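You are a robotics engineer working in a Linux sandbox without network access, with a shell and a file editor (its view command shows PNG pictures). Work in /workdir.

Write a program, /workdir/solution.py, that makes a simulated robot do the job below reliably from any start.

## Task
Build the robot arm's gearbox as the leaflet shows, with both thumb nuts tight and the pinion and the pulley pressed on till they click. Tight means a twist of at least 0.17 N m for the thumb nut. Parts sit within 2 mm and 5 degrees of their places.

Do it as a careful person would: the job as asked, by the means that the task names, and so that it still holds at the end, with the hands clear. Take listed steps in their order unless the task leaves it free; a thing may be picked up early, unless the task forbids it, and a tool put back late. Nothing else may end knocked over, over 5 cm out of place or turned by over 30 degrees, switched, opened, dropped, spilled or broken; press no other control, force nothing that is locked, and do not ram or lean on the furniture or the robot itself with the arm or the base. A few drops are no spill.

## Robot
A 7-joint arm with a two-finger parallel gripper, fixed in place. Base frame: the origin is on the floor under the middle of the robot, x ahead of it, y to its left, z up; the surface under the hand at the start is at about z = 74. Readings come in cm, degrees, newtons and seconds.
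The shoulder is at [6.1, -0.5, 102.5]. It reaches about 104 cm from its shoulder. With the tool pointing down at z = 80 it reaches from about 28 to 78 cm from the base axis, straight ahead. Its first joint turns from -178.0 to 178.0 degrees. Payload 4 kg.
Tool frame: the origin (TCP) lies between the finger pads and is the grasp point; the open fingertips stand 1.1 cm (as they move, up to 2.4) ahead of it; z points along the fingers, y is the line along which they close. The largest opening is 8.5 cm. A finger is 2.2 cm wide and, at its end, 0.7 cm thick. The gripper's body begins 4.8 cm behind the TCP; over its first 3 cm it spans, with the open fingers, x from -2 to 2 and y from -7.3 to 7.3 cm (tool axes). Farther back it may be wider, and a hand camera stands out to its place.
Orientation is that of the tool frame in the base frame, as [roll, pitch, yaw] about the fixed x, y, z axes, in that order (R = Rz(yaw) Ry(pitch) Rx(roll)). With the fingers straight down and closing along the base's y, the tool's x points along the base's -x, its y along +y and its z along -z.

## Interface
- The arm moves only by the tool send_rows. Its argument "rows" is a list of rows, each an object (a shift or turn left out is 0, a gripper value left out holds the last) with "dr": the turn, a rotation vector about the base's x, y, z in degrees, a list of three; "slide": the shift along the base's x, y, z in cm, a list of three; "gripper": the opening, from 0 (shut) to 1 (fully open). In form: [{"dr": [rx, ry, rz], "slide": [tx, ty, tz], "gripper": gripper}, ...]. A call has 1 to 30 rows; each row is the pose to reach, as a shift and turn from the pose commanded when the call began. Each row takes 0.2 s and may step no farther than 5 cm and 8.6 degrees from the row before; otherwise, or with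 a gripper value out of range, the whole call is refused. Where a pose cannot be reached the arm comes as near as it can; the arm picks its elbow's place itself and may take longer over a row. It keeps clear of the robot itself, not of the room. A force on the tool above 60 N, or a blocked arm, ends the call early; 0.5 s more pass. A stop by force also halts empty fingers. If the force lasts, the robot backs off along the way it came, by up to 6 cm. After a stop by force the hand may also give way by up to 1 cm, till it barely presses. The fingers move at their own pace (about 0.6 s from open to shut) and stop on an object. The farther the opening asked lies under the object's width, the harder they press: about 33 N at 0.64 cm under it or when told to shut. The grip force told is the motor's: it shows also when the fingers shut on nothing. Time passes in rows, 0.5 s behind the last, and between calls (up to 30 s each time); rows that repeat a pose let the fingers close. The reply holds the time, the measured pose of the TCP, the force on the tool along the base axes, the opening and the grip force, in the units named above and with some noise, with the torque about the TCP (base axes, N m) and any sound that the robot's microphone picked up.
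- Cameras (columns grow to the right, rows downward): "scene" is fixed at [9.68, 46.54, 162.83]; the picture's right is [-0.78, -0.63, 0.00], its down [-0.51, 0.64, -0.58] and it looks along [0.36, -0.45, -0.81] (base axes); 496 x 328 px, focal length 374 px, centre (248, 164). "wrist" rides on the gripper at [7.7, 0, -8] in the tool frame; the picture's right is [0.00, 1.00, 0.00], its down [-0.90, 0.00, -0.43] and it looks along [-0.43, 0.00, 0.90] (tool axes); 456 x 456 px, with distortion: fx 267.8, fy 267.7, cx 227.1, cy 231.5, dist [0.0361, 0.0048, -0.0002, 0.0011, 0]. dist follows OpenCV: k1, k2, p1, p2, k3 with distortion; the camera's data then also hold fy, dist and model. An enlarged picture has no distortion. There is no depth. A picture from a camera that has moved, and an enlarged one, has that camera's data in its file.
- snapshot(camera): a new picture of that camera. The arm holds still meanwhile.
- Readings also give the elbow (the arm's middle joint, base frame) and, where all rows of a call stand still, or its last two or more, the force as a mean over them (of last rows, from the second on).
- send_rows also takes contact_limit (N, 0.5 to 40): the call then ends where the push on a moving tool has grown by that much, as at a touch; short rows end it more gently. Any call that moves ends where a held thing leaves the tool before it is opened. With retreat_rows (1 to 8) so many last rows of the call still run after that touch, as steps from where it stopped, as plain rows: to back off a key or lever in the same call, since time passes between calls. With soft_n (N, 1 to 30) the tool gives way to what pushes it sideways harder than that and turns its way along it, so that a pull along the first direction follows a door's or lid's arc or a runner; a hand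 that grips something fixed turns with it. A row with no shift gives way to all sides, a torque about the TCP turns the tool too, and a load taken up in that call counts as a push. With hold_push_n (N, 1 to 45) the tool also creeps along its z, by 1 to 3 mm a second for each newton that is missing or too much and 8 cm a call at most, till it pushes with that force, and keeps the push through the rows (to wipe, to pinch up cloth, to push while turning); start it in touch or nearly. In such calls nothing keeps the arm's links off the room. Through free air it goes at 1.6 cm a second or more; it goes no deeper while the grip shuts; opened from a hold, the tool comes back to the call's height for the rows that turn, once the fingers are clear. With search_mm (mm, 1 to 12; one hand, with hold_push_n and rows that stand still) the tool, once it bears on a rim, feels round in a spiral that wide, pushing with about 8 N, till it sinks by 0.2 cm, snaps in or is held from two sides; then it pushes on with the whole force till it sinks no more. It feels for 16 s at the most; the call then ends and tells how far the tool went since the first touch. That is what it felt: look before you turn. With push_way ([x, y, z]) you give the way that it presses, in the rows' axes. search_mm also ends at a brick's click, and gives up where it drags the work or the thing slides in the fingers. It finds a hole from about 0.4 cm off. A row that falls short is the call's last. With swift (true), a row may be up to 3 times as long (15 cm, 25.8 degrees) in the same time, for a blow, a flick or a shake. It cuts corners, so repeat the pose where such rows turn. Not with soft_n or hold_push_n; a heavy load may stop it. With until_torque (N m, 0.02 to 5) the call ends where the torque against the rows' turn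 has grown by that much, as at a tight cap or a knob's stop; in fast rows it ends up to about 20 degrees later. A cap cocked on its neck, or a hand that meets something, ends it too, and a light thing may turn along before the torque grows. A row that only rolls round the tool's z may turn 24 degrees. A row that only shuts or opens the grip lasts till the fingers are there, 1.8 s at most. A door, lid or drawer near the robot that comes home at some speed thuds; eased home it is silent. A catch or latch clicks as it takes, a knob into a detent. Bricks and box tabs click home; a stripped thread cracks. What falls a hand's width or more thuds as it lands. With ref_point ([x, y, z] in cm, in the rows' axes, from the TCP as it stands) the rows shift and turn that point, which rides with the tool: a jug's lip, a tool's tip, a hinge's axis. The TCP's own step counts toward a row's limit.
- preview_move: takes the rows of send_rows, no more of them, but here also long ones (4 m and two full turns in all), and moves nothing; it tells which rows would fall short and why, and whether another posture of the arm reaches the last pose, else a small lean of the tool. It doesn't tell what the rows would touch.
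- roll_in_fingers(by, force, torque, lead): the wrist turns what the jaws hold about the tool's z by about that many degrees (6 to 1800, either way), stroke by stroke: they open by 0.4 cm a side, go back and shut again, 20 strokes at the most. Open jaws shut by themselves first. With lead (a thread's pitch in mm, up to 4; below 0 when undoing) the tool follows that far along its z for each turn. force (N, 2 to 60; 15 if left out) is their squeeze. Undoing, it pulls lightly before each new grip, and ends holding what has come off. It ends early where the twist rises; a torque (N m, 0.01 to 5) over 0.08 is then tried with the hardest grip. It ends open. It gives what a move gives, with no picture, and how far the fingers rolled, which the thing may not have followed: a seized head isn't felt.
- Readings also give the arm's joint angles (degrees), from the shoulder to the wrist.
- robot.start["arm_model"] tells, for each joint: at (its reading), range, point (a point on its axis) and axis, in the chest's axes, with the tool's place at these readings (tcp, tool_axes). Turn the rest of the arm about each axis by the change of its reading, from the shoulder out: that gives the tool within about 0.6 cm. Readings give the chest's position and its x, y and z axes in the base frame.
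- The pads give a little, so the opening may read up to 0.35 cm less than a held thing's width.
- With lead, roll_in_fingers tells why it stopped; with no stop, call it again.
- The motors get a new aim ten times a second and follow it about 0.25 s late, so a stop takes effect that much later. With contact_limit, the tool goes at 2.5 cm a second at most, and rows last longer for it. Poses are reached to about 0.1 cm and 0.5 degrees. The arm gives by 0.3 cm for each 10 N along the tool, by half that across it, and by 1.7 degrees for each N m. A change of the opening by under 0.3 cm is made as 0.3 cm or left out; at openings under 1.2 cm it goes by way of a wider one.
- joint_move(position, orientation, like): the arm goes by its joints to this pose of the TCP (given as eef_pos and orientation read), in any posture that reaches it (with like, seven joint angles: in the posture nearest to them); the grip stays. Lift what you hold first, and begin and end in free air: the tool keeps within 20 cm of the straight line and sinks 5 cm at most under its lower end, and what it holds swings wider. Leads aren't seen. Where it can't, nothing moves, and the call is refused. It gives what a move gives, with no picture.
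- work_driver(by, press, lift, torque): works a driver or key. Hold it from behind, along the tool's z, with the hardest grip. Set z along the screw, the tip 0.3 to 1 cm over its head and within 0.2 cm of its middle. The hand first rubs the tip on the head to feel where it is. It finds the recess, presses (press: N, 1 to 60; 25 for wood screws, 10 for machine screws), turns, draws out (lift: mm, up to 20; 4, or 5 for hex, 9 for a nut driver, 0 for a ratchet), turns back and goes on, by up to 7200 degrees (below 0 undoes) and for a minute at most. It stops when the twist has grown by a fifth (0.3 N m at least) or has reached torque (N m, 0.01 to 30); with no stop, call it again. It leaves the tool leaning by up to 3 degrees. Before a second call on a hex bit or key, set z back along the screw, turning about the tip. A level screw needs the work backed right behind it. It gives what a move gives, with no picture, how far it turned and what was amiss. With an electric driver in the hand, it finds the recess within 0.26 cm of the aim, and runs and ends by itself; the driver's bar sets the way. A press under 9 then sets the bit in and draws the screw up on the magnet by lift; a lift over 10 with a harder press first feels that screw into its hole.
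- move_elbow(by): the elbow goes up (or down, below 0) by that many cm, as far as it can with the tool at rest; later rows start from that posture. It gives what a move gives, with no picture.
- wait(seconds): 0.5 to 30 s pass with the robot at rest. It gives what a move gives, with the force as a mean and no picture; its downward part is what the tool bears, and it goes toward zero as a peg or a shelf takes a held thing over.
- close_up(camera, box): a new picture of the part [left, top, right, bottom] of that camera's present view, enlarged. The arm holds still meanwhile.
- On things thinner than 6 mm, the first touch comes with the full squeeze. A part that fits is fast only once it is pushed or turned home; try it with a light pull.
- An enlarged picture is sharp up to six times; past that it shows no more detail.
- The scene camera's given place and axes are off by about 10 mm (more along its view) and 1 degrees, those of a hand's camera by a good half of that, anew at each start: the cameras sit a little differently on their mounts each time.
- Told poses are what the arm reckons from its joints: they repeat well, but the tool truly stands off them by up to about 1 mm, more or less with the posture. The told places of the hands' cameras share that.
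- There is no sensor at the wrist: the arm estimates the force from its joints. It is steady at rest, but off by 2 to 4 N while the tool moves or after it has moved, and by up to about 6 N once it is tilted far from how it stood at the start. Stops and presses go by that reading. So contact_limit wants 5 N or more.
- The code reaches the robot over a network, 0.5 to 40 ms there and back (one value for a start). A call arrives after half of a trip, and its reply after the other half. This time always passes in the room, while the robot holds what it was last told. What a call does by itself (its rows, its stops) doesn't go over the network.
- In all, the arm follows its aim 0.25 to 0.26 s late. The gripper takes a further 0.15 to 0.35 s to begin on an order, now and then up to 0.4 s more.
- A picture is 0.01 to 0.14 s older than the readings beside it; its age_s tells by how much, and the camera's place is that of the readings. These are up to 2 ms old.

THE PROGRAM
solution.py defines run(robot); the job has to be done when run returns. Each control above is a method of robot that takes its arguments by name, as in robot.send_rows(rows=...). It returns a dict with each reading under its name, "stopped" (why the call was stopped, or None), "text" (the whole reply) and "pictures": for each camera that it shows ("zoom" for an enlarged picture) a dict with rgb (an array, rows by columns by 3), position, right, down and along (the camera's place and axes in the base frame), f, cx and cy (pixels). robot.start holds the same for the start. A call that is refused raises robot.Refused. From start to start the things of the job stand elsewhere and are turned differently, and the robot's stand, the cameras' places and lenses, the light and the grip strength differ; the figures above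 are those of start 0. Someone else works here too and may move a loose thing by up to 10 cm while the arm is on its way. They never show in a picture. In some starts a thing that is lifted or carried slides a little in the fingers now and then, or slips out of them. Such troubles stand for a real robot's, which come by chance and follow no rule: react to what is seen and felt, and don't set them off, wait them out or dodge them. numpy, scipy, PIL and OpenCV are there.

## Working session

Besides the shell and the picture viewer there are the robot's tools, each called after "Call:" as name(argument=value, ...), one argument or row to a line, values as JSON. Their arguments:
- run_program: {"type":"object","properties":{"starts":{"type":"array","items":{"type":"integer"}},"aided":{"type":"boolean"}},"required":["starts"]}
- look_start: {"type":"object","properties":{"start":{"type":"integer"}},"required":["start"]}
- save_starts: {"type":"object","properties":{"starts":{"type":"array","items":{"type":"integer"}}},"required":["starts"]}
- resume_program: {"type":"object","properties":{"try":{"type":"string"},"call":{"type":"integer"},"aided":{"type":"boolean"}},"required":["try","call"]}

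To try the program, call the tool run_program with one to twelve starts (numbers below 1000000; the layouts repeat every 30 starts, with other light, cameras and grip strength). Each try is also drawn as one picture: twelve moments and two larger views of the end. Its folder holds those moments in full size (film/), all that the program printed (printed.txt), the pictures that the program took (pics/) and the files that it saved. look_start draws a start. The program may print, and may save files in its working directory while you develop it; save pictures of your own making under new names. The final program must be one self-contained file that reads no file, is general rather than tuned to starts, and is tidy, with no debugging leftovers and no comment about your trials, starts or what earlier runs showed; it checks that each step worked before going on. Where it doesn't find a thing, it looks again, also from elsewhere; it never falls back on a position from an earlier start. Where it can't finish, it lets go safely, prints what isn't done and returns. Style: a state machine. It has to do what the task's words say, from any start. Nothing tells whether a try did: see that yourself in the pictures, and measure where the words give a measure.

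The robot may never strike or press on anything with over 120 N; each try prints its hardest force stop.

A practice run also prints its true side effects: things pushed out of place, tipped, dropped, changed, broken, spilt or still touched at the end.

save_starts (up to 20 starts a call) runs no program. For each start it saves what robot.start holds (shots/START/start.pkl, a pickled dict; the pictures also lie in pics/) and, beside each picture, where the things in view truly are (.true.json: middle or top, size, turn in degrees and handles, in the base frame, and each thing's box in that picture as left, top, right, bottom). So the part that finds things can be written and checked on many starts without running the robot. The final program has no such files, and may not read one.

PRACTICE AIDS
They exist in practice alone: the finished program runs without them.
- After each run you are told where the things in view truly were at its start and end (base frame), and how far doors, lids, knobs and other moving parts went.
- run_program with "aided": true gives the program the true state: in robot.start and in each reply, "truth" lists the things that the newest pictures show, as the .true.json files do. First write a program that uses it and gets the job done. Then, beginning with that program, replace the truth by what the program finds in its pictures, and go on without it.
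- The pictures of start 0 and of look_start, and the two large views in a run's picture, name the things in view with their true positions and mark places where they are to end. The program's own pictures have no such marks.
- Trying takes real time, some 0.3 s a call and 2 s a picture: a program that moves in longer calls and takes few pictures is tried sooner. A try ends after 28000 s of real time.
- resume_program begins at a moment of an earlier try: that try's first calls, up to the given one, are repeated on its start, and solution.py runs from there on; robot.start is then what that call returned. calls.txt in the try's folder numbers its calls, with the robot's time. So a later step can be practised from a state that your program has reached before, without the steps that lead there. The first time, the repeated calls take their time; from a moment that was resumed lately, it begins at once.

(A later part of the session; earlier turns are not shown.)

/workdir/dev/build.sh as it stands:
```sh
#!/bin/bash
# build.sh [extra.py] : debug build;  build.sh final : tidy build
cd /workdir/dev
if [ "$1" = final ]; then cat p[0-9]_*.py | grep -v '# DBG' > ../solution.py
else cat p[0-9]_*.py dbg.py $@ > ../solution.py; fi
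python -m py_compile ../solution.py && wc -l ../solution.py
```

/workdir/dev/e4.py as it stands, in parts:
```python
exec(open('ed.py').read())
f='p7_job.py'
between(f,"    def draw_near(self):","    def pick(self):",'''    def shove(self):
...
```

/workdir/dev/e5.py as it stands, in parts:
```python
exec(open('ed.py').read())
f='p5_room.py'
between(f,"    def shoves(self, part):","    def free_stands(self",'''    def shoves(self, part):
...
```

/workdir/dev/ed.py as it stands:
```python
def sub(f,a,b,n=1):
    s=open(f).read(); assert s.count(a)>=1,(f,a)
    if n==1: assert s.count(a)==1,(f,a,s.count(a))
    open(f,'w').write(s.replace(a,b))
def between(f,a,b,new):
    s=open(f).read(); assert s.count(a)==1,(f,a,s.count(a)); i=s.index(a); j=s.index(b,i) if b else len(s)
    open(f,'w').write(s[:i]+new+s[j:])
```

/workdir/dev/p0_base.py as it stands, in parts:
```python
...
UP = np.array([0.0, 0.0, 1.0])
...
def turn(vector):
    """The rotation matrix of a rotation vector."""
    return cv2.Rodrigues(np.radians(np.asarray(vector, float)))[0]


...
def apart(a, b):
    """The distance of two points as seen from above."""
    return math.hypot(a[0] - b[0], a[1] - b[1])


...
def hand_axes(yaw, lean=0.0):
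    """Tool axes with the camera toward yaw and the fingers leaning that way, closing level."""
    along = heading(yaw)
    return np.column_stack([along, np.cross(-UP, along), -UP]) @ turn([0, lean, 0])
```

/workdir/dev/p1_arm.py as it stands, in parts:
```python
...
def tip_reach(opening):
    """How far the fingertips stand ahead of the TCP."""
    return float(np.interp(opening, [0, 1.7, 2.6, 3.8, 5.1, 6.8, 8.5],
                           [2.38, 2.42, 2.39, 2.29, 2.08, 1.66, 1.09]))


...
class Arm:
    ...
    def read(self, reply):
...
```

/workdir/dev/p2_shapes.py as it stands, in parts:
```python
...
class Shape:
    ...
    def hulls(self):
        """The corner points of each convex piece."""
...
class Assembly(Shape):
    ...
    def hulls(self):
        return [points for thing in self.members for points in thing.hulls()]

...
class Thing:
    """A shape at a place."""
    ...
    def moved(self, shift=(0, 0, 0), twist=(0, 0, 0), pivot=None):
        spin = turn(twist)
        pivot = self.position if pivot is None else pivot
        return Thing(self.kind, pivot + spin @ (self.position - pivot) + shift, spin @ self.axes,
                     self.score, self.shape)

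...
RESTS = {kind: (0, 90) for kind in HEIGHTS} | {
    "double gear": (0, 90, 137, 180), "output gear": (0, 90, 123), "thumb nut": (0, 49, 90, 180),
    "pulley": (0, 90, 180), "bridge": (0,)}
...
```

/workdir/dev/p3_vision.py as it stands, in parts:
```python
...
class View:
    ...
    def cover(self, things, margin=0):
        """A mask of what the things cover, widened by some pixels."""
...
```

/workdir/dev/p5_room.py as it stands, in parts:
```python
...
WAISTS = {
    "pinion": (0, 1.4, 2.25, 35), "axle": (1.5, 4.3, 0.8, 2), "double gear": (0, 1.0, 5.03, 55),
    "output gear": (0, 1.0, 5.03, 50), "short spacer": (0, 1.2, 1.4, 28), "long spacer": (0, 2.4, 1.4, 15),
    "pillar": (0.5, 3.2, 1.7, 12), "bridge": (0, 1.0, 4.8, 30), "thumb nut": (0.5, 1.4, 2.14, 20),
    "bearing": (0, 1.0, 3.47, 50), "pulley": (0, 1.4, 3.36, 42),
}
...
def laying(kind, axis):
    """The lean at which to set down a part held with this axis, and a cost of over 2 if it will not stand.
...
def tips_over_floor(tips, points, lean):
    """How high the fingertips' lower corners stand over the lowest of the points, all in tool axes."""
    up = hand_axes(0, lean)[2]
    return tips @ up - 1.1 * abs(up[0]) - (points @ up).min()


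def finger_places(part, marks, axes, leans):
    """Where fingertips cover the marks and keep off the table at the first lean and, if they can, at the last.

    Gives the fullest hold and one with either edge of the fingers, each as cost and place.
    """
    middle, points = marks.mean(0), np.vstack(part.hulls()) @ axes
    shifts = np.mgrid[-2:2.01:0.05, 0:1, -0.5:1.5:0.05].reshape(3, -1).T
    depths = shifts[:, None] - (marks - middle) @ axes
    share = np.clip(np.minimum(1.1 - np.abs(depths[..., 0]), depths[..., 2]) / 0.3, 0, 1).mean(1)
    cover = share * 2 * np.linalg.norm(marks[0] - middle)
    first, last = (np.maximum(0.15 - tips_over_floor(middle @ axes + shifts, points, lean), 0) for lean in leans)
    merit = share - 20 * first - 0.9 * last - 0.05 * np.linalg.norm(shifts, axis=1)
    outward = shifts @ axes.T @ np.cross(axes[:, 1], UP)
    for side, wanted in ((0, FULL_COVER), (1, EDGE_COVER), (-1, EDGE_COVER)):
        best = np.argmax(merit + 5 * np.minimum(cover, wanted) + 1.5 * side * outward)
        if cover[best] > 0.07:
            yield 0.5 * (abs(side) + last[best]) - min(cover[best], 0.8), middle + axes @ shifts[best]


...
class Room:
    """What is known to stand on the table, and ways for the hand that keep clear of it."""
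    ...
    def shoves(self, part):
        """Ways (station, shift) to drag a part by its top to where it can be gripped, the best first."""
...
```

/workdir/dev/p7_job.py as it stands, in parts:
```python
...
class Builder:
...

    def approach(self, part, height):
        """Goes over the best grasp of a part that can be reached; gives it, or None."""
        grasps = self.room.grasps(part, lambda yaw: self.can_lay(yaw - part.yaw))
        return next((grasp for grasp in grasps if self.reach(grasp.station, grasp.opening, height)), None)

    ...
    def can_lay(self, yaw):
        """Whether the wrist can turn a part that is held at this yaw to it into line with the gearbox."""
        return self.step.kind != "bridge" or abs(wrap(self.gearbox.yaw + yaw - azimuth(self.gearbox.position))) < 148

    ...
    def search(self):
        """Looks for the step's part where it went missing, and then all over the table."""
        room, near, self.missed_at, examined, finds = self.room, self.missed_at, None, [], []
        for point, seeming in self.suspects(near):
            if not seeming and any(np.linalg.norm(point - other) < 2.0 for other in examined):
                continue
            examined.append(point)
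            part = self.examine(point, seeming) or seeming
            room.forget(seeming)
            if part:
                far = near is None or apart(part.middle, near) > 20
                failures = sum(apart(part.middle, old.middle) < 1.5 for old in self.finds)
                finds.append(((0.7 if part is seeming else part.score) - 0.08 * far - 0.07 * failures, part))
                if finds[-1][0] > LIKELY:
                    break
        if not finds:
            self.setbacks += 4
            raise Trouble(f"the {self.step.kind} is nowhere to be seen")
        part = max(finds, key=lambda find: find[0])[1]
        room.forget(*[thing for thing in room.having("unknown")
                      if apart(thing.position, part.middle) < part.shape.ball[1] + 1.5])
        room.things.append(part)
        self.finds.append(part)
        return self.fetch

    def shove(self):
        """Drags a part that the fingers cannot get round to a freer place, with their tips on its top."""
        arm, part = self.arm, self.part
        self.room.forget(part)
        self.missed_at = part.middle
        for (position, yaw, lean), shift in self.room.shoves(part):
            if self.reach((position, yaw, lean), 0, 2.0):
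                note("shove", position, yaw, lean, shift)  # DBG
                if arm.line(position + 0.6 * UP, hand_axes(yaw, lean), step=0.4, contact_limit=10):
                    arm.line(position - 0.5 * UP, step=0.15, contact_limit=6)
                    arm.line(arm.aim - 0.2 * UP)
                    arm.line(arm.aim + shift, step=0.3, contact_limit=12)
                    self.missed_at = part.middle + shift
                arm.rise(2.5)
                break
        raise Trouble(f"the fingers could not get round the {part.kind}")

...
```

```bash
cd /workdir/dev; python - <<'EOF'
from ed import *
f='p7_job.py'
sub(f,'''    def approach(self, part, height):
        """Goes over the best grasp of a part that can be reached; gives it, or None."""
        grasps = self.room.grasps(part, lambda yaw: self.can_lay(yaw - part.yaw))
''','''    def sightings(self, part):
        """How often the search has found the part at this place."""
        return sum(apart(part.middle, old.middle) < 1.5 for old in self.finds)

    def varied(self, ways, part):
        """The ways to get at a part, with those put last that have failed at this place."""
        tried = max(self.sightings(part) - 1, 0) % max(len(ways), 1)
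        return ways[tried:] + ways[:tried]

    def approach(self, part, height):
        """Goes over the best grasp of a part that can be reached; gives it, or None."""
        grasps = self.varied(self.room.grasps(part, lambda yaw: self.can_lay(yaw - part.yaw)), part)
''')
sub(f,'''                failures = sum(apart(part.middle, old.middle) < 1.5 for old in self.finds)
                finds.append(((0.7 if part is seeming else part.score) - 0.08 * far - 0.07 * failures, part))
''','''                doubt = 0.08 * far + 0.07 * self.sightings(part)
                finds.append(((0.7 if part is seeming else part.score) - doubt, part))
''')
sub(f,"in self.room.shoves(part):","in self.varied(self.room.shoves(part), part):")
EOF
cat > y9.py <<'EOF'
import sys,glob,time
src=sys.argv[1]
OFFLINE=True
for _f in sorted(glob.glob(src+'/p[0-9]_*.py'))+['/workdir/dev/dbg.py']: exec(compile(open(_f).read(),_f,'exec'))
for kind in WAISTS:
    for tilt in RESTS[kind]:
        if tilt==0: continue
        row=[]
        for place,yaw in (((55,0),90),((55,0),0),((55,0),180),((72,10),40),((40,20),230)):
            part=Thing(kind,[*place,74],turn(UP*yaw)@turn([0,tilt,0])); part=part.moved(UP*(74-part.floor))
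            G=Room().grasps(part)
            if not G: row.append('none'); continue
            p,y,l=G[0].station; axes=hand_axes(y,l); last,c=laying(kind,part.axes[:,2]@axes)
            tips=p+axes[:,2]*tip_reach(G[0].width); pts=np.vstack(part.hulls())@axes
            row.append('%4d/%3d w%.1f d%5.2f%s'%(l,last,G[0].width,0.15-tips_over_floor(tips@axes,pts,last),'*' if c>2 else ' '))
        print('%-13s %3d'%(kind,tilt),' | '.join(row))
EOF
timeout 250 python y9.py bak5 > /tmp/old.txt; timeout 250 python y9.py . > /tmp/new.txt; paste -d'\n' /tmp/old.txt /tmp/new.txt
```

```text
pinion         90  -37/ 53 w2.2 d-0.00  |  -37/ 53 w2.2 d-0.00  |  -37/ 53 w2.2 d-0.00  |   32/-37 w2.2 d-0.03  |  -37/ 53 w2.2 d-0.00 
pinion         90  -30/ 53 w2.2 d 0.05  |  -30/ 53 w2.2 d 0.05  |  -30/ 53 w2.2 d 0.05  |   32/-37 w2.2 d-0.03  |  -30/ 53 w2.2 d 0.05 
axle           90  -37/ 53 w0.8 d-2.06  |    0/  0 w0.8 d-0.00  |  -37/ 53 w0.8 d-2.06  |  -37/ 53 w0.8 d-2.06  |  -37/ 53 w0.8 d-2.06 
axle           90  -37/ 53 w0.8 d-1.49  |  -37/ 53 w0.8 d 0.19  |  -37/ 53 w0.8 d-1.49  |  -37/ 53 w0.8 d-1.49  |  -37/ 53 w0.8 d-1.49 
double gear    90  -37/ 53 w5.0 d 0.25  |  -37/ 53 w5.0 d 0.25  |   16/-37 w5.0 d-0.77  |   -8/ 53 w5.0 d-0.41  |    8/-37 w5.0 d-1.03 
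double gear    90   47/-37 w5.0 d 0.02  |  -30/ 53 w5.0 d 0.02  |   16/-37 w5.0 d-0.77  |   -8/ 53 w5.0 d-0.41  |    8/-37 w5.0 d-1.03 
double gear   137  -37/ 53 w5.0 d-0.94  |  -37/ 53 w5.0 d-0.94  |   16/-31 w5.0 d-1.37* |   -8/ 39 w5.0 d-1.21* |    8/-37 w5.0 d-1.24*
double gear   137  -37/ 53 w5.0 d-0.94  |  -37/ 53 w5.0 d-0.94  |   16/-31 w5.0 d-1.37* |   -8/ 39 w5.0 d-1.21* |    8/-37 w5.0 d-1.24*
double gear   180  -37/ 53 w5.0 d-1.11* |  -37/ 53 w5.0 d-1.11* |  -37/ 53 w5.0 d-1.11* |   53/-37 w5.0 d-1.26* |  -37/ 53 w5.0 d-1.11*
double gear   180  -37/ 53 w5.0 d-1.11* |  -37/ 53 w5.0 d-1.11* |  -37/ 53 w5.0 d-1.11* |   53/-37 w5.0 d-1.26* |  -37/ 53 w5.0 d-1.11*
output gear    90  -37/ 53 w5.0 d 0.25  |  -37/ 53 w5.0 d 0.25  |   16/-37 w5.0 d-0.77  |   -8/ 53 w5.0 d-0.41  |    8/-37 w5.0 d-1.03 
output gear    90   47/-37 w5.0 d 0.02  |  -30/ 53 w5.0 d 0.02  |   16/-37 w5.0 d-0.77  |   -8/ 53 w5.0 d-0.41  |    8/-37 w5.0 d-1.03 
output gear   123  -37/ 53 w5.0 d-0.57  |  -37/ 53 w5.0 d-0.57  |   16/-17 w5.0 d-1.65* |   -8/ 25 w5.0 d-1.49* |    8/-25 w5.0 d-1.49*
output gear   123  -37/ 53 w5.0 d-0.57  |  -37/ 53 w5.0 d-0.57  |   16/-17 w5.0 d-1.65* |   -8/ 25 w5.0 d-1.49* |    8/-25 w5.0 d-1.49*
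short spacer   90  -15/ 53 w1.4 d 0.13  |  -15/ 53 w1.4 d 0.13  |  -15/ 53 w1.4 d 0.13  |   32/-37 w1.4 d 0.13  |  -15/ 53 w1.4 d 0.13 
short spacer   90  -15/ 53 w1.4 d 0.13  |  -15/ 53 w1.4 d 0.13  |  -15/ 53 w1.4 d 0.13  |   32/-37 w1.4 d 0.30  |  -15/ 53 w1.4 d 0.13 
long spacer    90  -37/ 53 w1.4 d-0.01  |  -37/ 53 w1.4 d-0.01  |  -37/ 53 w1.4 d-0.01  |  -37/ 53 w1.4 d-0.01  |  -37/ 53 w1.4 d-0.01 
long spacer    90   53/-37 w1.4 d-0.33  |  -37/ 53 w1.4 d-0.01  |  -37/ 53 w1.4 d-0.01  |  -37/ 53 w1.4 d-0.01  |  -37/ 53 w1.4 d-0.01 
pillar         90  -37/ 53 w1.7 d-0.86  |  -37/ 53 w1.7 d-0.86  |  -37/ 53 w1.7 d-0.86  |  -37/ 53 w1.7 d-0.86  |  -37/ 53 w1.7 d-0.86 
pillar         90  -37/ 53 w1.7 d-0.86  |  -37/ 53 w1.7 d-0.86  |  -37/ 53 w1.7 d-0.86  |  -37/ 53 w1.7 d-0.86  |  -37/ 53 w1.7 d-0.86 
thumb nut      49  -37/ 12 w2.1 d 0.02  |  -37/ 12 w2.1 d 0.02  |    8/-37 w2.1 d-0.00  |    0/ 49 w2.1 d 0.01  |    8/-37 w2.1 d-0.00 
thumb nut      49  -15/ 34 w2.1 d-0.01  |  -15/ 34 w2.1 d-0.01  |    8/-37 w2.1 d-0.00  |    0/ 49 w2.1 d 0.01  |    8/-37 w2.1 d-0.00 
thumb nut      90  -37/ 53 w2.1 d 0.15  |  -37/ 53 w2.1 d 0.15  |    0/  0 w2.1 d-0.63  |    0/  0 w2.1 d-0.63  |    0/  0 w2.1 d-0.63 
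thumb nut      90  -30/ 53 w2.1 d 0.10  |  -30/ 53 w2.1 d 0.10  |    0/  0 w2.1 d-0.63  |    0/  0 w2.1 d-0.63  |    0/  0 w2.1 d-0.63 
thumb nut     180   53/-37 w2.1 d 0.36* |   53/-37 w2.1 d 0.36* |   53/-37 w2.1 d 0.36* |   53/-37 w2.1 d 0.36* |   47/-37 w2.1 d 0.39*
thumb nut     180  -37/ 53 w2.1 d 0.79* |  -37/ 53 w2.1 d 0.79* |  -37/ 53 w2.1 d 0.79* |   53/-37 w2.1 d 0.43* |  -37/ 53 w2.1 d 0.79*
bearing        90  -37/ 53 w3.5 d 0.25  |  -37/ 53 w3.5 d 0.25  |  -37/ 53 w3.5 d 0.25  |   32/-37 w3.5 d-0.02  |  -37/ 53 w3.5 d 0.25 
bearing        90  -30/ 53 w3.5 d 0.01  |  -30/ 53 w3.5 d 0.01  |  -30/ 53 w3.5 d 0.01  |   32/-37 w3.5 d-0.02  |  -30/ 53 w3.5 d 0.01 
pulley         90  -37/ 53 w3.4 d 0.05  |  -37/ 53 w3.4 d 0.05  |   16/-37 w3.4 d-0.37  |   -8/ 53 w3.4 d-0.17  |   -8/ 53 w3.4 d-0.17 
pulley         90   53/-37 w3.4 d-0.01  |  -37/ 53 w3.4 d 0.05  |   16/-37 w3.4 d-0.37  |   -8/ 53 w3.4 d-0.17  |   -8/ 53 w3.4 d-0.17 
pulley        180  -37/ 53 w3.4 d-0.01* |  -37/ 53 w3.4 d-0.01* |  -37/ 53 w3.4 d-0.01* |   53/-37 w3.4 d-0.19* |  -37/ 53 w3.4 d-0.01*
pulley        180  -37/ 53 w3.4 d-0.01* |  -37/ 53 w3.4 d-0.01* |  -37/ 53 w3.4 d-0.01* |   53/-37 w3.4 d-0.19* |  -37/ 53 w3.4 d-0.01*
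```

```bash
cd /workdir/dev; python - <<'EOF'
from ed import *
sub('p5_room.py',"yield 0.5 * (abs(side) + last[best]) - min(cover[best], 0.8)","yield 0.5 * abs(side) + last[best] - min(cover[best], 0.8)")
EOF
timeout 250 python y9.py . > /tmp/new.txt; paste -d'\n' /tmp/old.txt /tmp/new.txt | grep -E "nut|short|axle|pinion"
sed -i "s/^SEED = 1; NAMES = .*/SEED = 2; NAMES = ['spacer on axle 2', 'axle 1', 'spacer on axle 3', 'thumb nut 1', 'spacer on axle 1', 'pulley', 'pillar 1']/" x8.py; ./build.sh x8.py
```

```text
pinion         90  -37/ 53 w2.2 d-0.00  |  -37/ 53 w2.2 d-0.00  |  -37/ 53 w2.2 d-0.00  |   32/-37 w2.2 d-0.03  |  -37/ 53 w2.2 d-0.00 
pinion         90  -30/ 53 w2.2 d 0.05  |  -30/ 53 w2.2 d 0.05  |  -30/ 53 w2.2 d 0.05  |   32/-37 w2.2 d-0.03  |  -30/ 53 w2.2 d 0.05 
axle           90  -37/ 53 w0.8 d-2.06  |    0/  0 w0.8 d-0.00  |  -37/ 53 w0.8 d-2.06  |  -37/ 53 w0.8 d-2.06  |  -37/ 53 w0.8 d-2.06 
axle           90  -37/ 53 w0.8 d-1.49  |  -37/ 53 w0.8 d 0.19  |  -37/ 53 w0.8 d-1.49  |  -37/ 53 w0.8 d-1.49  |  -37/ 53 w0.8 d-1.49 
short spacer   90  -15/ 53 w1.4 d 0.13  |  -15/ 53 w1.4 d 0.13  |  -15/ 53 w1.4 d 0.13  |   32/-37 w1.4 d 0.13  |  -15/ 53 w1.4 d 0.13 
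short spacer   90  -15/ 53 w1.4 d 0.13  |  -15/ 53 w1.4 d 0.13  |  -15/ 53 w1.4 d 0.13  |   32/-37 w1.4 d 0.30  |  -15/ 53 w1.4 d 0.13 
thumb nut      49  -37/ 12 w2.1 d 0.02  |  -37/ 12 w2.1 d 0.02  |    8/-37 w2.1 d-0.00  |    0/ 49 w2.1 d 0.01  |    8/-37 w2.1 d-0.00 
thumb nut      49  -15/ 34 w2.1 d-0.01  |  -15/ 34 w2.1 d-0.01  |    8/-37 w2.1 d-0.00  |    0/ 49 w2.1 d 0.01  |    8/-37 w2.1 d-0.00 
thumb nut      90  -37/ 53 w2.1 d 0.15  |  -37/ 53 w2.1 d 0.15  |    0/  0 w2.1 d-0.63  |    0/  0 w2.1 d-0.63  |    0/  0 w2.1 d-0.63 
thumb nut      90  -30/ 53 w2.1 d 0.10  |  -30/ 53 w2.1 d 0.10  |    0/  0 w2.1 d-0.63  |    0/  0 w2.1 d-0.63  |    0/  0 w2.1 d-0.63 
thumb nut     180   53/-37 w2.1 d 0.36* |   53/-37 w2.1 d 0.36* |   53/-37 w2.1 d 0.36* |   53/-37 w2.1 d 0.36* |   47/-37 w2.1 d 0.39*
thumb nut     180   53/-37 w2.1 d 0.43* |   53/-37 w2.1 d 0.43* |   53/-37 w2.1 d 0.43* |   53/-37 w2.1 d 0.43* |  -37/ 53 w2.1 d 0.79*
2287 ../solution.py
```

Call:
run_program(
  starts=[8,14,12,5],
  aided=true,
)

```text
start 8: the program ran to its end; ended at 1405 s after 722 calls; force stops 0; side effects: none; picture: runs/041_start8/film.png
truly, at the start (base frame, cm): gearbox frame middle [48.4, 35.3, 80.0], turned 176.0 degrees; steel axle middle [54.7, -10.6, 77.3], turned -78.0 degrees; steel axle middle [55.6, -14.9, 77.3], turned -78.0 degrees; steel axle middle [56.5, -19.3, 77.3], turned -78.0 degrees; double gear middle [51.7, 13.2, 75.1], turned 157.0 degrees; double gear middle [34.5, 20.3, 75.1], turned -83.0 degrees; output gear middle [51.1, 3.4, 76.0], turned -75.0 degrees; short spacer middle [46.1, -7.8, 74.6], turned 144.0 degrees; short spacer middle [70.5, -12.7, 74.6], turned -2.0 degrees; long spacer middle [65.4, -19.3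, 75.2], turned 134.0 degrees; pillar middle [49.5, -25.7, 75.8], turned -123.0 degrees; pillar middle [72.7, 1.4, 75.8], turned 99.0 degrees; gearbox bridge middle [62.3, 13.5, 74.5], turned -95.0 degrees; ball bearing middle [35.8, 5.7, 74.5], turned 112.0 degrees; motor pinion middle [71.6, 21.0, 74.7], turned 140.0 degrees; thumb nut middle [66.4, -7.9, 74.7], turned -15.0 degrees
truly, at the end (base frame, cm): 
truly, parts that move: motor shaft turns from 0 (shut) to 360 (open) degrees: 0 at the start, 0 to 0 on the way, 0 at the end
spacer on axle 2: sabotage
axle 1: sabotage
axle 1: the fingers could not get round the axle
spacer on axle 3: sabotage
spacer on axle 3: the fingers could not get round the long spacer
spacer on axle 3: the fingers could not get round the long spacer
spacer on axle 3: the fingers could not get round the long spacer
spacer on axle 3: the fingers could not get round the long spacer
thumb nut 1: sabotage
spacer on axle 1: sabotage
pulley: sabotage
pillar 1: sabotage
Not done: pinion, axle 1, axle 2, axle 3, gear on axle 1, spacer on axle 2, spacer on axle 3, gear on axle 2, spacer on axle 1, output gear, pillar 1, pillar 2, bridge, thumb nut 1, thumb nut 2, bearing, pulley

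start 14: the program ran to its end; ended at 870 s after 523 calls; force stops 0; side effects: none; picture: runs/041_start14/film.png
truly, at the start (base frame, cm): gearbox frame middle [47.7, 15.2, 80.0], turned 126.0 degrees; steel axle middle [63.0, 3.1, 77.3], turned -91.0 degrees; steel axle middle [62.9, -1.3, 77.3], turned -91.0 degrees; steel axle middle [62.9, -5.7, 77.3], turned -91.0 degrees; double gear middle [67.1, 54.5, 75.1], turned -107.0 degrees; double gear middle [59.4, 48.1, 75.1], turned -175.0 degrees; output gear middle [38.5, 33.3, 76.0], turned 157.0 degrees; short spacer middle [72.5, -5.2, 74.6], turned -18.0 degrees; long spacer middle [36.8, -4.6, 75.2], turned 76.0 degrees; pillar middle [43.6, -2.5, 75.8], turned 46.0 degrees; pillar middle [69.5, 2.4, 75.8], turned -154.0 degrees; gearbox bridge middle [65.7, 19.6, 74.5], turned -90.0 degrees; ball bearing middle [67.0, 36.2, 74.5], turned 151.0 degrees; motor pinion middle [60.1, 29.7, 74.7], turned 157.0 degrees; thumb nut middle [70.7, -8.9, 74.7], turned -92.0 degrees; thumb nut middle [55.5, -2.9, 74.7], turned 136.0 degrees
truly, at the end (base frame, cm): gearbox frame middle [47.7, 15.2, 80.0], turned 126.0 degrees; steel axle middle [75.7, 38.5, 74.4], turned -17.0 degrees; steel axle middle [54.1, -10.2, 76.9], turned -52.0 degrees; steel axle middle [62.9, -5.7, 77.3], turned -90.0 degrees; double gear middle [67.1, 54.5, 75.1], turned -107.0 degrees; double gear middle [59.4, 48.1, 75.1], turned -175.0 degrees; output gear middle [38.5, 33.3, 76.0], turned 157.0 degrees; short spacer middle [36.8, 45.7, 74.6], turned -48.0 degrees; short spacer middle [67.7, -17.6, 74.6], turned -103.0 degrees; long spacer middle [57.9, 37.7, 75.2], turned -73.0 degrees; pillar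 middle [50.6, 32.4, 75.8], turned 161.0 degrees; pillar middle [69.5, 2.4, 75.8], turned -154.0 degrees; gearbox bridge middle [65.7, 19.6, 74.5], turned -90.0 degrees; ball bearing middle [67.0, 36.2, 74.5], turned 151.0 degrees; motor pinion middle [60.1, 29.7, 74.7], turned 157.0 degrees; thumb nut middle [70.7, -8.9, 74.7], turned -92.0 degrees
spacer on axle 2: sabotage
axle 1: sabotage
spacer on axle 3: sabotage
thumb nut 1: sabotage
pulley: sabotage
pillar 1: sabotage
Not done: pinion, axle 1, axle 2, axle 3, gear on axle 1, spacer on axle 2, spacer on axle 3, gear on axle 2, spacer on axle 1, output gear, pillar 1, pillar 2, bridge, thumb nut 1, thumb nut 2, bearing, pulley

start 12: the program ran to its end; ended at 995 s after 606 calls; force stops 0; side effects: none; picture: runs/041_start12/film.png
truly, at the start (base frame, cm): gearbox frame middle [55.1, 5.2, 80.0], turned 176.0 degrees; steel axle middle [49.3, -11.1, 77.3], turned -76.0 degrees; steel axle middle [50.4, -15.4, 77.3], turned -76.0 degrees; steel axle middle [51.5, -19.7, 77.3], turned -76.0 degrees; double gear middle [49.1, 37.1, 75.1], turned -49.0 degrees; double gear middle [49.4, 15.4, 75.1], turned -1.0 degrees; output gear middle [73.1, 6.5, 76.0], turned -165.0 degrees; short spacer middle [42.3, -20.1, 74.6], turned -153.0 degrees; short spacer middle [64.4, -13.4, 74.6], turned -72.0 degrees; long spacer middle [64.8, -3.4, 75.2], turned 170.0 degrees; pillar middle [70.9, -3.3, 75.8], turned 108.0 degrees; pillar middle [65.0, -23.3, 75.8], turned 54.0 degrees; gearbox bridge middle [69.1, 18.0, 74.5], turned 0.0 degrees; ball bearing middle [76.6, 32.9, 74.5], turned 3.0 degrees; motor pinion middle [55.3, 23.4, 74.7], turned -36.0 degrees; thumb nut middle [64.0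, -18.4, 74.7], turned -136.0 degrees
truly, at the end (base frame, cm): 
spacer on axle 2: the fingers missed the short spacer
spacer on axle 2: sabotage
spacer on axle 2: the short spacer is nowhere to be seen
axle 1: sabotage
thumb nut 1: sabotage
spacer on axle 1: sabotage
spacer on axle 1: the fingers could not get round the short spacer
pillar 1: sabotage
Not done: pinion, axle 1, axle 2, axle 3, gear on axle 1, spacer on axle 2, spacer on axle 3, gear on axle 2, spacer on axle 1, output gear, pillar 1, pillar 2, bridge, thumb nut 1, thumb nut 2, bearing, pulley

start 5: the program ran to its end; ended at 799 s after 494 calls; force stops 0; side effects: none; picture: runs/041_start5/film.png
truly, at the start (base frame, cm): gearbox frame middle [48.0, 20.6, 80.0], turned 159.0 degrees; steel axle middle [54.2, 1.2, 77.3], turned -83.0 degrees; steel axle middle [54.7, -3.2, 77.3], turned -83.0 degrees; steel axle middle [55.2, -7.6, 77.3], turned -83.0 degrees; double gear middle [41.4, 34.4, 75.1], turned 20.0 degrees; double gear middle [63.3, 41.1, 75.1], turned -81.0 degrees; output gear middle [42.7, 57.0, 76.0], turned 149.0 degrees; short spacer middle [49.3, 32.3, 74.6], turned -152.0 degrees; short spacer middle [62.6, -19.8, 74.6], turned -86.0 degrees; long spacer middle [45.6, -8.3, 75.2], turned 22.0 degrees; pillar middle [69.3, 33.6, 75.8], turned -178.0 degrees; pillar middle [70.0, 1.4, 75.8], turned -172.0 degrees; gearbox bridge middle [71.9, 15.0, 74.5], turned -92.0 degrees; ball bearing middle [60.1, 55.9, 74.5], turned 36.0 degrees; motor pinion middle [53.6, 37.0, 74.7], turned -64.0 degrees; thumb nut middle [64.9, 5.2, 74.7], turned 91.0 degrees
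truly, at the end (base frame, cm): gearbox frame middle [48.0, 20.6, 80.0], turned 159.0 degrees; steel axle middle [57.4, 27.2, 76.9], turned 83.0 degrees; steel axle middle [54.7, -3.2, 77.3], turned -83.0 degrees; steel axle middle [55.2, -7.6, 77.3], turned -83.0 degrees; double gear middle [41.4, 34.4, 75.1], turned 20.0 degrees; double gear middle [63.3, 41.1, 75.1], turned -81.0 degrees; output gear middle [42.7, 57.0, 76.0], turned 149.0 degrees; short spacer middle [36.9, 45.7, 74.6], turned 130.0 degrees; short spacer middle [62.6, -19.8, 74.6], turned -86.0 degrees; long spacer middle [52.2, 44.5, 75.2], turned -26.0 degrees; pillar middle [62.7, 30.1, 75.8], turned -76.0 degrees; pillar middle [70.0, 1.4, 75.8], turned -172.0 degrees; gearbox bridge middle [71.9, 15.0, 74.5], turned -92.0 degrees; ball bearing middle [60.1, 55.9, 74.5], turned 36.0 degrees; motor pinion middle [53.6, 37.0, 74.7], turned -64.0 degrees; thumb nut middle [64.9, 5.2, 74.7], turned 91.0 degrees
spacer on axle 2: sabotage
axle 1: sabotage
spacer on axle 3: sabotage
thumb nut 1: sabotage
pulley: sabotage
pillar 1: sabotage
Not done: pinion, axle 1, axle 2, axle 3, gear on axle 1, spacer on axle 2, spacer on axle 3, gear on axle 2, spacer on axle 1, output gear, pillar 1, pillar 2, bridge, thumb nut 1, thumb nut 2, bearing, pulley
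```

```bash
cd /workdir/runs; for s in 8 14 12 5; do echo "=== $s"; grep -E "^\[[0-9]+\] (PUSHED|RECOVERED|GAVEUP|TROUBLE|shove|EXCEPTION|leaflet)" 041_start$s/log.txt | grep -v "TROUBLE sabotage" | sed 's/np.float64//g' | cut -c1-170; grep -A12 Traceback 041_start$s/log.txt | head -20; done
```

```text
=== 8
[34] leaflet 80 [76.72 -2.26 74.  ] -91.91 30.36 189.99
[93] PUSHED ([70.5, -12.7, 74.6], 0, -2.0, 'from foot', (5.846424858025244))
[161] RECOVERED spacer on axle 2 3 T [([45.6, -38.4, 74.6], 0), ([70.5, -12.8, 77.6], 0)]
[193] PUSHED ([76.8, 11.0, 74.4], 90, 178.0, 'from foot', (0.35850520817867676))
[214] shove [75.87 11.35 77.22] 158.80 0 [-7.  0.  0.]
[219] TROUBLE the fingers could not get round the axle None T [([76.4, 11.0, 74.4], 90), ([55.6, -14.9, 77.3], 0), ([56.5, -19.3, 77.3], 0)]
[286] RECOVERED axle 1 4 T [([35.2, 50.3, 79.9], 180)]
[322] PUSHED ([76.1, -3.0, 74.7], 90, 178.0, 'from foot', (0.5913786842838656))
[338] shove [75.23 -3.58 77.89] -152.51 0 [-4.5  0.   0. ]
[343] TROUBLE the fingers could not get round the long spacer None T [([75.8, -3.1, 74.7], 90)]
[357] shove [74.86 -3.68 77.84] -152.61 0 [-4.5  0.   0. ]
[362] TROUBLE the fingers could not get round the long spacer None T [([75.8, -3.2, 74.7], 90)]
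[377] shove [74.92 -3.73 77.84] -152.65 0 [-3.9   2.25  0.  ]
[382] TROUBLE the fingers could not get round the long spacer None T [([75.3, -2.8, 74.7], 90)]
[396] shove [75.37 -2.85 77.9 ] -152.36 0 [-7.  0.  0.]
[401] TROUBLE the fingers could not get round the long spacer None T [([73.7, -2.8, 74.7], 90)]
[458] RECOVERED spacer on axle 3 7 T [([57.8, -32.4, 78.2], 180)]
[525] RECOVERED thumb nut 1 2 T []
[560] PUSHED None
[602] RECOVERED spacer on axle 1 2 T []
[635] PUSHED None
[670] RECOVERED pulley 2 T []
[714] RECOVERED pillar 1 1 T []
=== 14
[33] leaflet 63 [77.26 21.59 74.  ] -93.32 30.28 159.17
[91] PUSHED ([77.6, 37.5, 74.7], 90, 177.0, 'from foot', (0.5850556099144898))
[161] RECOVERED spacer on axle 2 3 T [([37.1, 45.5, 74.6], 0), ([72.4, -5.1, 77.7], 0)]
[185] PUSHED ([73.9, 33.3, 74.4], 90, -120.0, 'from foot', (4.025435326216775))
[206] RECOVERED axle 1 1 T [([73.9, 33.3, 74.4], 90), ([62.9, -1.3, 80.3], 0), ([62.9, -5.7, 77.3], 0)]
[239] PUSHED ([77.5, 40.0, 74.7], 90, 88.0, 'from foot', (0.8291673049890714))
[287] RECOVERED spacer on axle 3 2 T [([57.7, 37.8, 78.2], 0)]
[343] RECOVERED thumb nut 1 2 T [([70.7, -8.9, 74.7], 0)]
[358] RECOVERED spacer on axle 1 0 T [([37.1, 45.5, 77.7], 0), ([67.7, -17.6, 74.6], 0)]
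[416] RECOVERED pulley 2 T []
[450] PUSHED ([77.0, 30.6, 74.8], 90, -4.0, 'from foot', (0.7833411812728893))
[515] RECOVERED pillar 1 3 T [([50.6, 32.4, 78.8], 180), ([69.5, 2.4, 75.8], 0)]
=== 12
[33] leaflet 82 [81.59  8.89 74.  ] -88.24 30.21 144.09
[71] TROUBLE the fingers missed the short spacer None T [([42.3, -20.1, 74.6], 0), ([70.0, -6.5, 74.6], 0)]
[109] PUSHED ([80.4, 26.8, 74.7], 90, -95.0, 'from foot', (0.633577543466508))
[261] TROUBLE the short spacer is nowhere to be seen None T [([42.3, -20.1, 74.6], 0), ([80.4, 26.8, 74.7], 90)]
[262] GAVEUP spacer on axle 2 T [([42.3, -20.1, 74.6], 0), ([80.4, 26.8, 74.7], 90)]
[279] PUSHED ([74.5, -2.4, 74.4], 90, -101.0, 'from foot', (7.414608482015798))
[338] RECOVERED axle 1 3 T [([46.0, -33.4, 76.9], 0), ([50.4, -15.4, 80.4], 0), ([51.5, -19.7, 77.3], 0)]
[353] RECOVERED spacer on axle 3 0 T [([64.8, -3.4, 78.2], 0)]
[386] PUSHED ([81.5, -7.7, 74.7], 0, -57.0, 'from foot', (0.5949472109043124))
[422] RECOVERED thumb nut 1 2 T [([68.7, -13.3, 77.7], 0)]
[456] PUSHED ([81.7, -8.7, 74.7], 90, -44.0, 'from foot', (0.426137012118439))
[471] shove [80.99 -8.03 77.87] -46.59 46 [-2.17 -1.25  0.  ]
[476] TROUBLE the fingers could not get round the short spacer None T [([81.5, -9.0, 74.6], 180), ([80.4, 26.8, 74.7], 90)]
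[514] RECOVERED spacer on axle 1 3 T [([62.0, -16.0, 77.6], 180), ([80.4, 26.8, 74.7], 90)]
[529] RECOVERED pulley 0 T []
[564] PUSHED ([79.9, -7.1, 74.8], 90, 161.0, 'from foot', (2.1724877884197062))
[598] RECOVERED pillar 1 2 T []
=== 5
[33] leaflet 91 [81.87 19.97 74.  ] -89.31 30.59 172.19
[92] PUSHED ([81.2, 31.0, 74.7], 90, -179.0, 'from foot', (0.5346430948396598))
[159] RECOVERED spacer on axle 2 3 T [([37.1, 45.5, 77.7], 0), ([62.6, -19.8, 74.6], 0)]
[184] PUSHED ([77.4, 33.8, 74.4], 90, -3.0, 'from foot', (4.278142989052358))
[217] RECOVERED axle 1 2 T [([57.4, 27.3, 80.0], 0, [-6.4, -9.7, 6.0]), ([54.7, -3.2, 77.3], 0), ([55.2, -7.6, 77.3], 0)]
[242] PUSHED ([77.8, 38.6, 74.7], 90, 72.0, 'from foot', (3.8232726085406776))
[295] RECOVERED spacer on axle 3 2 T [([52.3, 44.2, 78.2], 0)]
[358] RECOVERED thumb nut 1 2 T [([64.9, 5.2, 74.7], 0)]
[373] RECOVERED spacer on axle 1 0 T [([36.9, 45.6, 77.6], 0), ([62.6, -19.8, 74.6], 0)]
[429] RECOVERED pulley 2 T []
[454] PUSHED ([76.8, 35.4, 74.8], 90, 175.0, 'from foot', (4.8553997015202))
[486] RECOVERED pillar 1 2 T [([62.7, 30.2, 78.9], 0), ([70.0, 1.4, 75.8], 0)]
```

```bash
cd /workdir/dev; sed -n '/^\[109\] TROUBLE/,/^\[261\]/p' ../runs/041_start12/log.txt | grep -v -E "ELBOW|\]       \[" | sed 's/np.float64//g' | cut -c1-170 | head -50; grep -E "^\[1[12][0-9]\] (snapshot|close_up)" ../runs/041_start12/replies.txt | cut -c1-60; grep -n "^def find_spots" -A48 p6_survey.py; grep -n "^def identify" -A25 p6_survey.py
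```

```text
[109] TROUBLE sabotage None T [([42.3, -20.1, 74.6], 0), ([80.4, 26.8, 74.7], 90)]
[109] -- recover spacer on axle 2
[111] -- search spacer on axle 2
[115] identify [79.85 26.79 75.  ] [('short spacer', 0.3), ('bearing', 0.18)]
[116] identify [56.88 56.79 75.  ] [('pillar', 0.31), ('bearing', 0.23)]
[123] fallen short spacer [79.87 26.79 75.  ] [(0, (-0.0), 0.39), (90, (0.0), 0.49), (72, (-0.4), 0.52)]
[123] exam [80.42 26.8  74.44] 72.10 0.52 T [([42.3, -20.1, 74.6], 0), ([80.4, 26.8, 74.7], 90)]
[126] identify [56.84 56.91 75.  ] [('pillar', 0.39), ('bearing', 0.24)]
[127] identify [79.58 27.03 75.  ] [('short spacer', 0.29), ('pillar', 0.2)]
[130] identify [79.97 26.62 75.  ] [('short spacer', 0.24), ('pillar', 0.2)]
[138] fallen short spacer [71.53 18.04 76.  ] [(0, (0.0), -0.47), (90, (0.0), -0.44), (0, (1.0), -0.51), (90, (1.0), -0.5), (39, (-0.5), -0.32)]
[138] exam [73.7  18.   74.41] 38.63 -0.32 T [([42.3, -20.1, 74.6], 0), ([80.4, 26.8, 74.7], 90)]
[145] fallen short spacer [66.53 18.   76.  ] [(0, (0.1), -0.44), (90, (-0.0), -0.58), (0, (1.0), -0.56), (90, (1.0), -0.49), (76, (2.2), -0.45)]
[145] exam [66.89 17.85 74.66] 0.14 -0.44 T [([42.3, -20.1, 74.6], 0), ([80.4, 26.8, 74.7], 90)]
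[151] fallen short spacer [76.53 18.09 76.  ] [(0, (-0.0), -0.4), (90, (0.0), -0.45), (0, (1.0), -0.43), (90, (1.0), -0.47), (22, (-0.2), -0.32)]
[151] exam [73.84 17.99 74.59] 21.59 -0.32 T [([42.3, -20.1, 74.6], 0), ([80.4, 26.8, 74.7], 90)]
[159] fallen short spacer [61.53 17.95 76.  ] [(0, (0.0), -0.43), (90, (-0.0), -0.58), (0, (1.0), -0.57), (90, (1.0), -0.49), (56, (1.9), -0.47)]
[159] exam [59.87 17.88 74.63] 0.20 -0.43 T [([42.3, -20.1, 74.6], 0), ([80.4, 26.8, 74.7], 90)]
[162] identify [66.16  2.56 75.  ] [('pillar', 0.19), ('bearing', 0.16)]
[163] identify [57.59 12.85 75.  ] [('thumb nut', 0.16), ('bearing', 0.1)]
[166] identify [56.87  9.76 75.  ] [('bearing', 0.09), ('pillar', 0.09)]
[167] identify [50.78 10.69 75.  ] [('pillar', 0.14), ('bearing', 0.12)]
[172] identify [56.78 56.87 75.  ] [('pillar', 0.37), ('bearing', 0.29)]
[175] identify [83.52 52.7  75.  ] [('pillar', 0.14), ('bearing', 0.13)]
[176] identify [61.73 64.86 75.  ] [('output gear', 0.44), ('long spacer', 0.02)]
[177] identify [79.73 26.8  75.  ] [('short spacer', 0.31), ('pillar', 0.24)]
[178] identify [56.89 56.77 75.  ] [('pillar', 0.34), ('bearing', 0.23)]
[181] identify [79.88 26.57 75.  ] [('short spacer', 0.25), ('pillar', 0.2)]
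[182] identify [56.3  10.23 75.  ] [('pillar', 0.12), ('bearing', 0.12)]
[185] identify [ 77.21 -52.38  75.  ] [('thumb nut', 0.05), ('bearing', -0.01)]
[186] identify [62.62 12.48 75.  ] [('pillar', 0.26), ('bearing', 0.12)]
[189] identify [ 68.33 -52.34  75.  ] [('pillar', 0.16), ('thumb nut', 0.06)]
[190] identify [ 24.62 -49.67  75.  ] [('thumb nut', 0.1), ('bearing', 0.09)]
[193] identify [50.4 11.9 75. ] [('long spacer', -0.36), ('output gear', -0.56)]
[194] identify [50.    0.59 75.  ] [('bearing', 0.12), ('pillar', 0.03)]
[197] identify [51.16 10.56 75.  ] [('bearing', 0.13), ('pillar', 0.1)]
[201] identify [50.04 11.44 75.  ] [('bearing', 0.12), ('pillar', 0.04)]
[205] identify [59.26 82.53 75.  ] [('pinion', 0.38), ('output gear', -1.24)]
[206] identify [56.71 56.96 75.  ] [('bearing', 0.29), ('pillar', 0.28)]
[209] identify [98.04 58.76 75.  ] [('pillar', 0.23), ('bearing', 0.2)]
[210] identify [98.51 49.54 75.  ] [('pillar', 0.18), ('bearing', 0.09)]
[211] identify [96.39 30.43 75.  ] [('bearing', 0.13), ('pillar', 0.12)]
[212] identify [79.64 26.95 75.  ] [('short spacer', 0.26), ('pillar', 0.22)]
[213] identify [56.79 56.92 75.  ] [('pillar', 0.3), ('bearing', 0.24)]
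[216] identify [ 77.04 -53.1   75.  ] [('pillar', 0.15), ('bearing', 0.15)]
[217] identify [ 98.67 -10.38  75.  ] [('bearing', 0.1), ('pillar', 0.04)]
[218] identify [ 48.59 -51.1   75.  ] [('thumb nut', 0.07), ('bearing', -0.0)]
[225] fallen short spacer [62.49  4.73 81.24] [(0, (6.2), -0.5), (90, (6.2), -0.5), (29, (3.6), -0.44)]
[225] exam [64.69  3.96 78.43] 28.64 -0.44 T [([42.3, -20.1, 74.6], 0), ([80.4, 26.8, 74.7], 90)]
[232] fallen short spacer [57.5   5.04 81.24] [(0, (6.3), -0.45), (90, (6.3), -0.51), (68, (8.3), -0.44)]
[114] snapshot {'camera': 'wrist'}
[115] close_up {'camera': 'wrist', 'box': [236.2219460230854
[116] close_up {'camera': 'wrist', 'box': [0.0, 118.93284981
[118] close_up {'camera': 'wrist', 'box': [178.8146250717471
[120] close_up {'camera': 'wrist', 'box': [179.6640268724612
[123] close_up {'camera': 'wrist', 'box': [179.2372285167525
[125] snapshot {'camera': 'wrist'}
[126] close_up {'camera': 'wrist', 'box': [165.8501858160381
[127] close_up {'camera': 'wrist', 'box': [379.0, 114.156428
[129] snapshot {'camera': 'wrist'}
94:def find_spots(view, known):
95-    """Places on the table where something stands out from the wood, and how wide it is."""
96-    ground = np.log(cv2.medianBlur(view.rgb, 61).astype(np.float32) + 20)
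97-    change = view.tone - ground
98-    shade = change.mean(2)
99-    strength = np.hypot(np.linalg.norm(change - shade[..., None], axis=2) / 0.11, shade / 0.42)
100-    odd = (strength > 1) & ~view.blind & ~view.cover(known, 3)
101-    odd = cv2.morphologyEx(np.uint8(odd), cv2.MORPH_CLOSE, disc(1))
102-    count, labels, stats, _ = cv2.connectedComponentsWithStats(odd)
103-    spots = []
104-    for k in range(1, count):
105-        pixels = np.argwhere(labels == k)[:, ::-1]
106-        weights = strength[pixels[:, 1], pixels[:, 0]] ** 3
107-        pixel = weights @ pixels / weights.sum()
108-        if stats[k, 4] >= 10 and view.rays(pixel)[2] < -0.55:
109-            point = view.meet(pixel, (TABLE + 1) * UP)
110-            if 24 < point[0] < 102 and -60 < point[1] < 85:
111-                spots.append((point, math.sqrt(stats[k, 4]) / view.scale(point), np.cbrt(weights.max())))
112-    return spots
113-
114-
115-# Each part's colour (log red over green, log blue over green), and how well its edges fit at best.
116-LOOKS = {
117-    "pinion": (1.05, 0.0, 0.45), "double gear": (-0.8, -0.55, 0.4), "output gear": (0.5, -0.95, 0.4),
118-    "short spacer": (-0.32, 0.39, 0.78), "long spacer": (0.22, -1.1, 0.73), "pillar": (0.06, -0.12, 0.8),
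119-    "thumb nut": (0.21, -0.6, 0.6), "bearing": (0.12, -0.22, 0.8), "pulley": (0.4, 0.7, 0.7),
120-    "axle": (0.2, -0.25, 0.62),
121-}
122-
123-
124-def edge_likeness(thing):
125-    return min(thing.score / (LOOKS[thing.kind][2] if thing.kind in LOOKS else 0.7), 1.15)
126-
127-
128-def likeness(view, thing):
129-    """About 1 where the picture shows the thing's edges and colour, 0 or less where it does not."""
130-    if thing.kind in ("bridge", "bearing", "axle") and thing.position[2] > TABLE + 0.2 or thing.kind == "bridge":
131-        return edge_likeness(thing)
132-    inside = cv2.erode(np.uint8(view.cover([thing])), disc(0.06 * view.scale(thing.middle))) > 0
133-    if not inside.any():
134-        return 0.0
135-    red, green, blue = np.median(view.tone[inside], 0)
136-    colour = LOOKS[thing.kind][:2]
137-    off = math.hypot(red - green - colour[0], blue - green - colour[1])
138-    return edge_likeness(thing) - max(off - 0.15 - 0.2 * math.hypot(*colour), 0) * 2
139-
140-
141-def identify(view, point):
142-    """The part that stands near a point of the table, or None."""
141:def identify(view, point):
142-    """The part that stands near a point of the table, or None."""
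143-    fits = [locate(view, Thing(kind, at_height(point, TABLE)), 1.8) for kind in LOOKS if kind != "axle"]
144-    merits = [likeness(view, thing) for thing in fits]
145-    note("identify", point, [(fits[k].kind, round(float(merits[k]), 2)) for k in np.argsort(merits)[:-3:-1]])  # DBG
146-    return fits[np.argmax(merits)] if max(merits) > 0.62 else None
147-
148-
149-# ---------------------------------------------------------------- parts that have fallen
150-
151-# The colours of the parts that take a tinge from the table while they stand on it.
152-GREYS = {"axle": (0.02, -0.03), "pillar": (0.02, -0.04), "bearing": (0.04, -0.06), "bridge": (0.03, -0.08)}
153-
154-
155-def tint(tone, kind):
156-    """How well each pixel has the kind's colour, from 0 to 1."""
157-    red, green, blue = np.moveaxis(tone, -1, 0)
158-    colour = GREYS.get(kind) or 1.12 * np.array(LOOKS[kind][:2])
159-    off = np.hypot(red - green - colour[0], blue - green - colour[1]) / (0.16 + 0.36 * math.hypot(*colour))
160-    dark = np.clip((np.percentile(green, 70) - green) / 0.6, 0, 1) if kind == "pillar" else 1
161-    return np.float32(np.exp(-off ** 2) * dark)
162-
163-
164-def gleam(view, point):
165-    """Where the view shows a narrow bright streak, as an axle has along its back, from 0 to 1."""
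166-    scale = view.scale(point)
```

```bash
cd /workdir; ls; ls dev; cat dev/build.sh; wc -l dev/p*.py solution.py; md5sum solution.py dev/final_v1.py
```

```text
__pycache__
dev
k.py
lay.py
pics
runs
shots
solution.py
start0
V0.pkl
bak1
bak2
bak3
bak4
bak5
build.sh
c1.py
c2.py
cal.pkl
d0.py
d1.py
dbg.py
e1.py
e2.py
e3.py
e4.py
e5.py
ed.py
f1.py
f2.py
f3.py
final_v1.py
g1.py
g2.py
k1.py
m1.py
mont.py
p0_base.py
p1_arm.py
p2_shapes.py
p3_vision.py
p4_eyes.py
p5_room.py
p6_survey.py
p7_job.py
sk.py
t1.py
t10.py
t11.py
t12.py
t2.py
t3.py
t4.py
t5.py
t6.py
t7.py
t8.py
t9.py
tl.py
x1.py
x2.py
x3.py
x4.py
x5.py
x6.py
x7.py
x8.py
x9.py
xlib.py
y1.py
y2.py
y3.py
y5.py
y6.py
y7.py
y8.py
y9.py
#!/bin/bash
# build.sh [extra.py] : debug build;  build.sh final : tidy build
cd /workdir/dev
if [ "$1" = final ]; then cat p[0-9]_*.py | grep -v '# DBG' > ../solution.py
else cat p[0-9]_*.py dbg.py $@ > ../solution.py; fi
python -m py_compile ../solution.py && wc -l ../solution.py
    66 dev/p0_base.py
   188 dev/p1_arm.py
   343 dev/p2_shapes.py
   297 dev/p3_vision.py
    64 dev/p4_eyes.py
   236 dev/p5_room.py
   288 dev/p6_survey.py
   675 dev/p7_job.py
  2287 solution.py
  4444 total
894479c5e0fdb13fdc2293ba45cf073a  solution.py
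be7f0862123589a95fcb138178b66f6c  dev/final_v1.py
```

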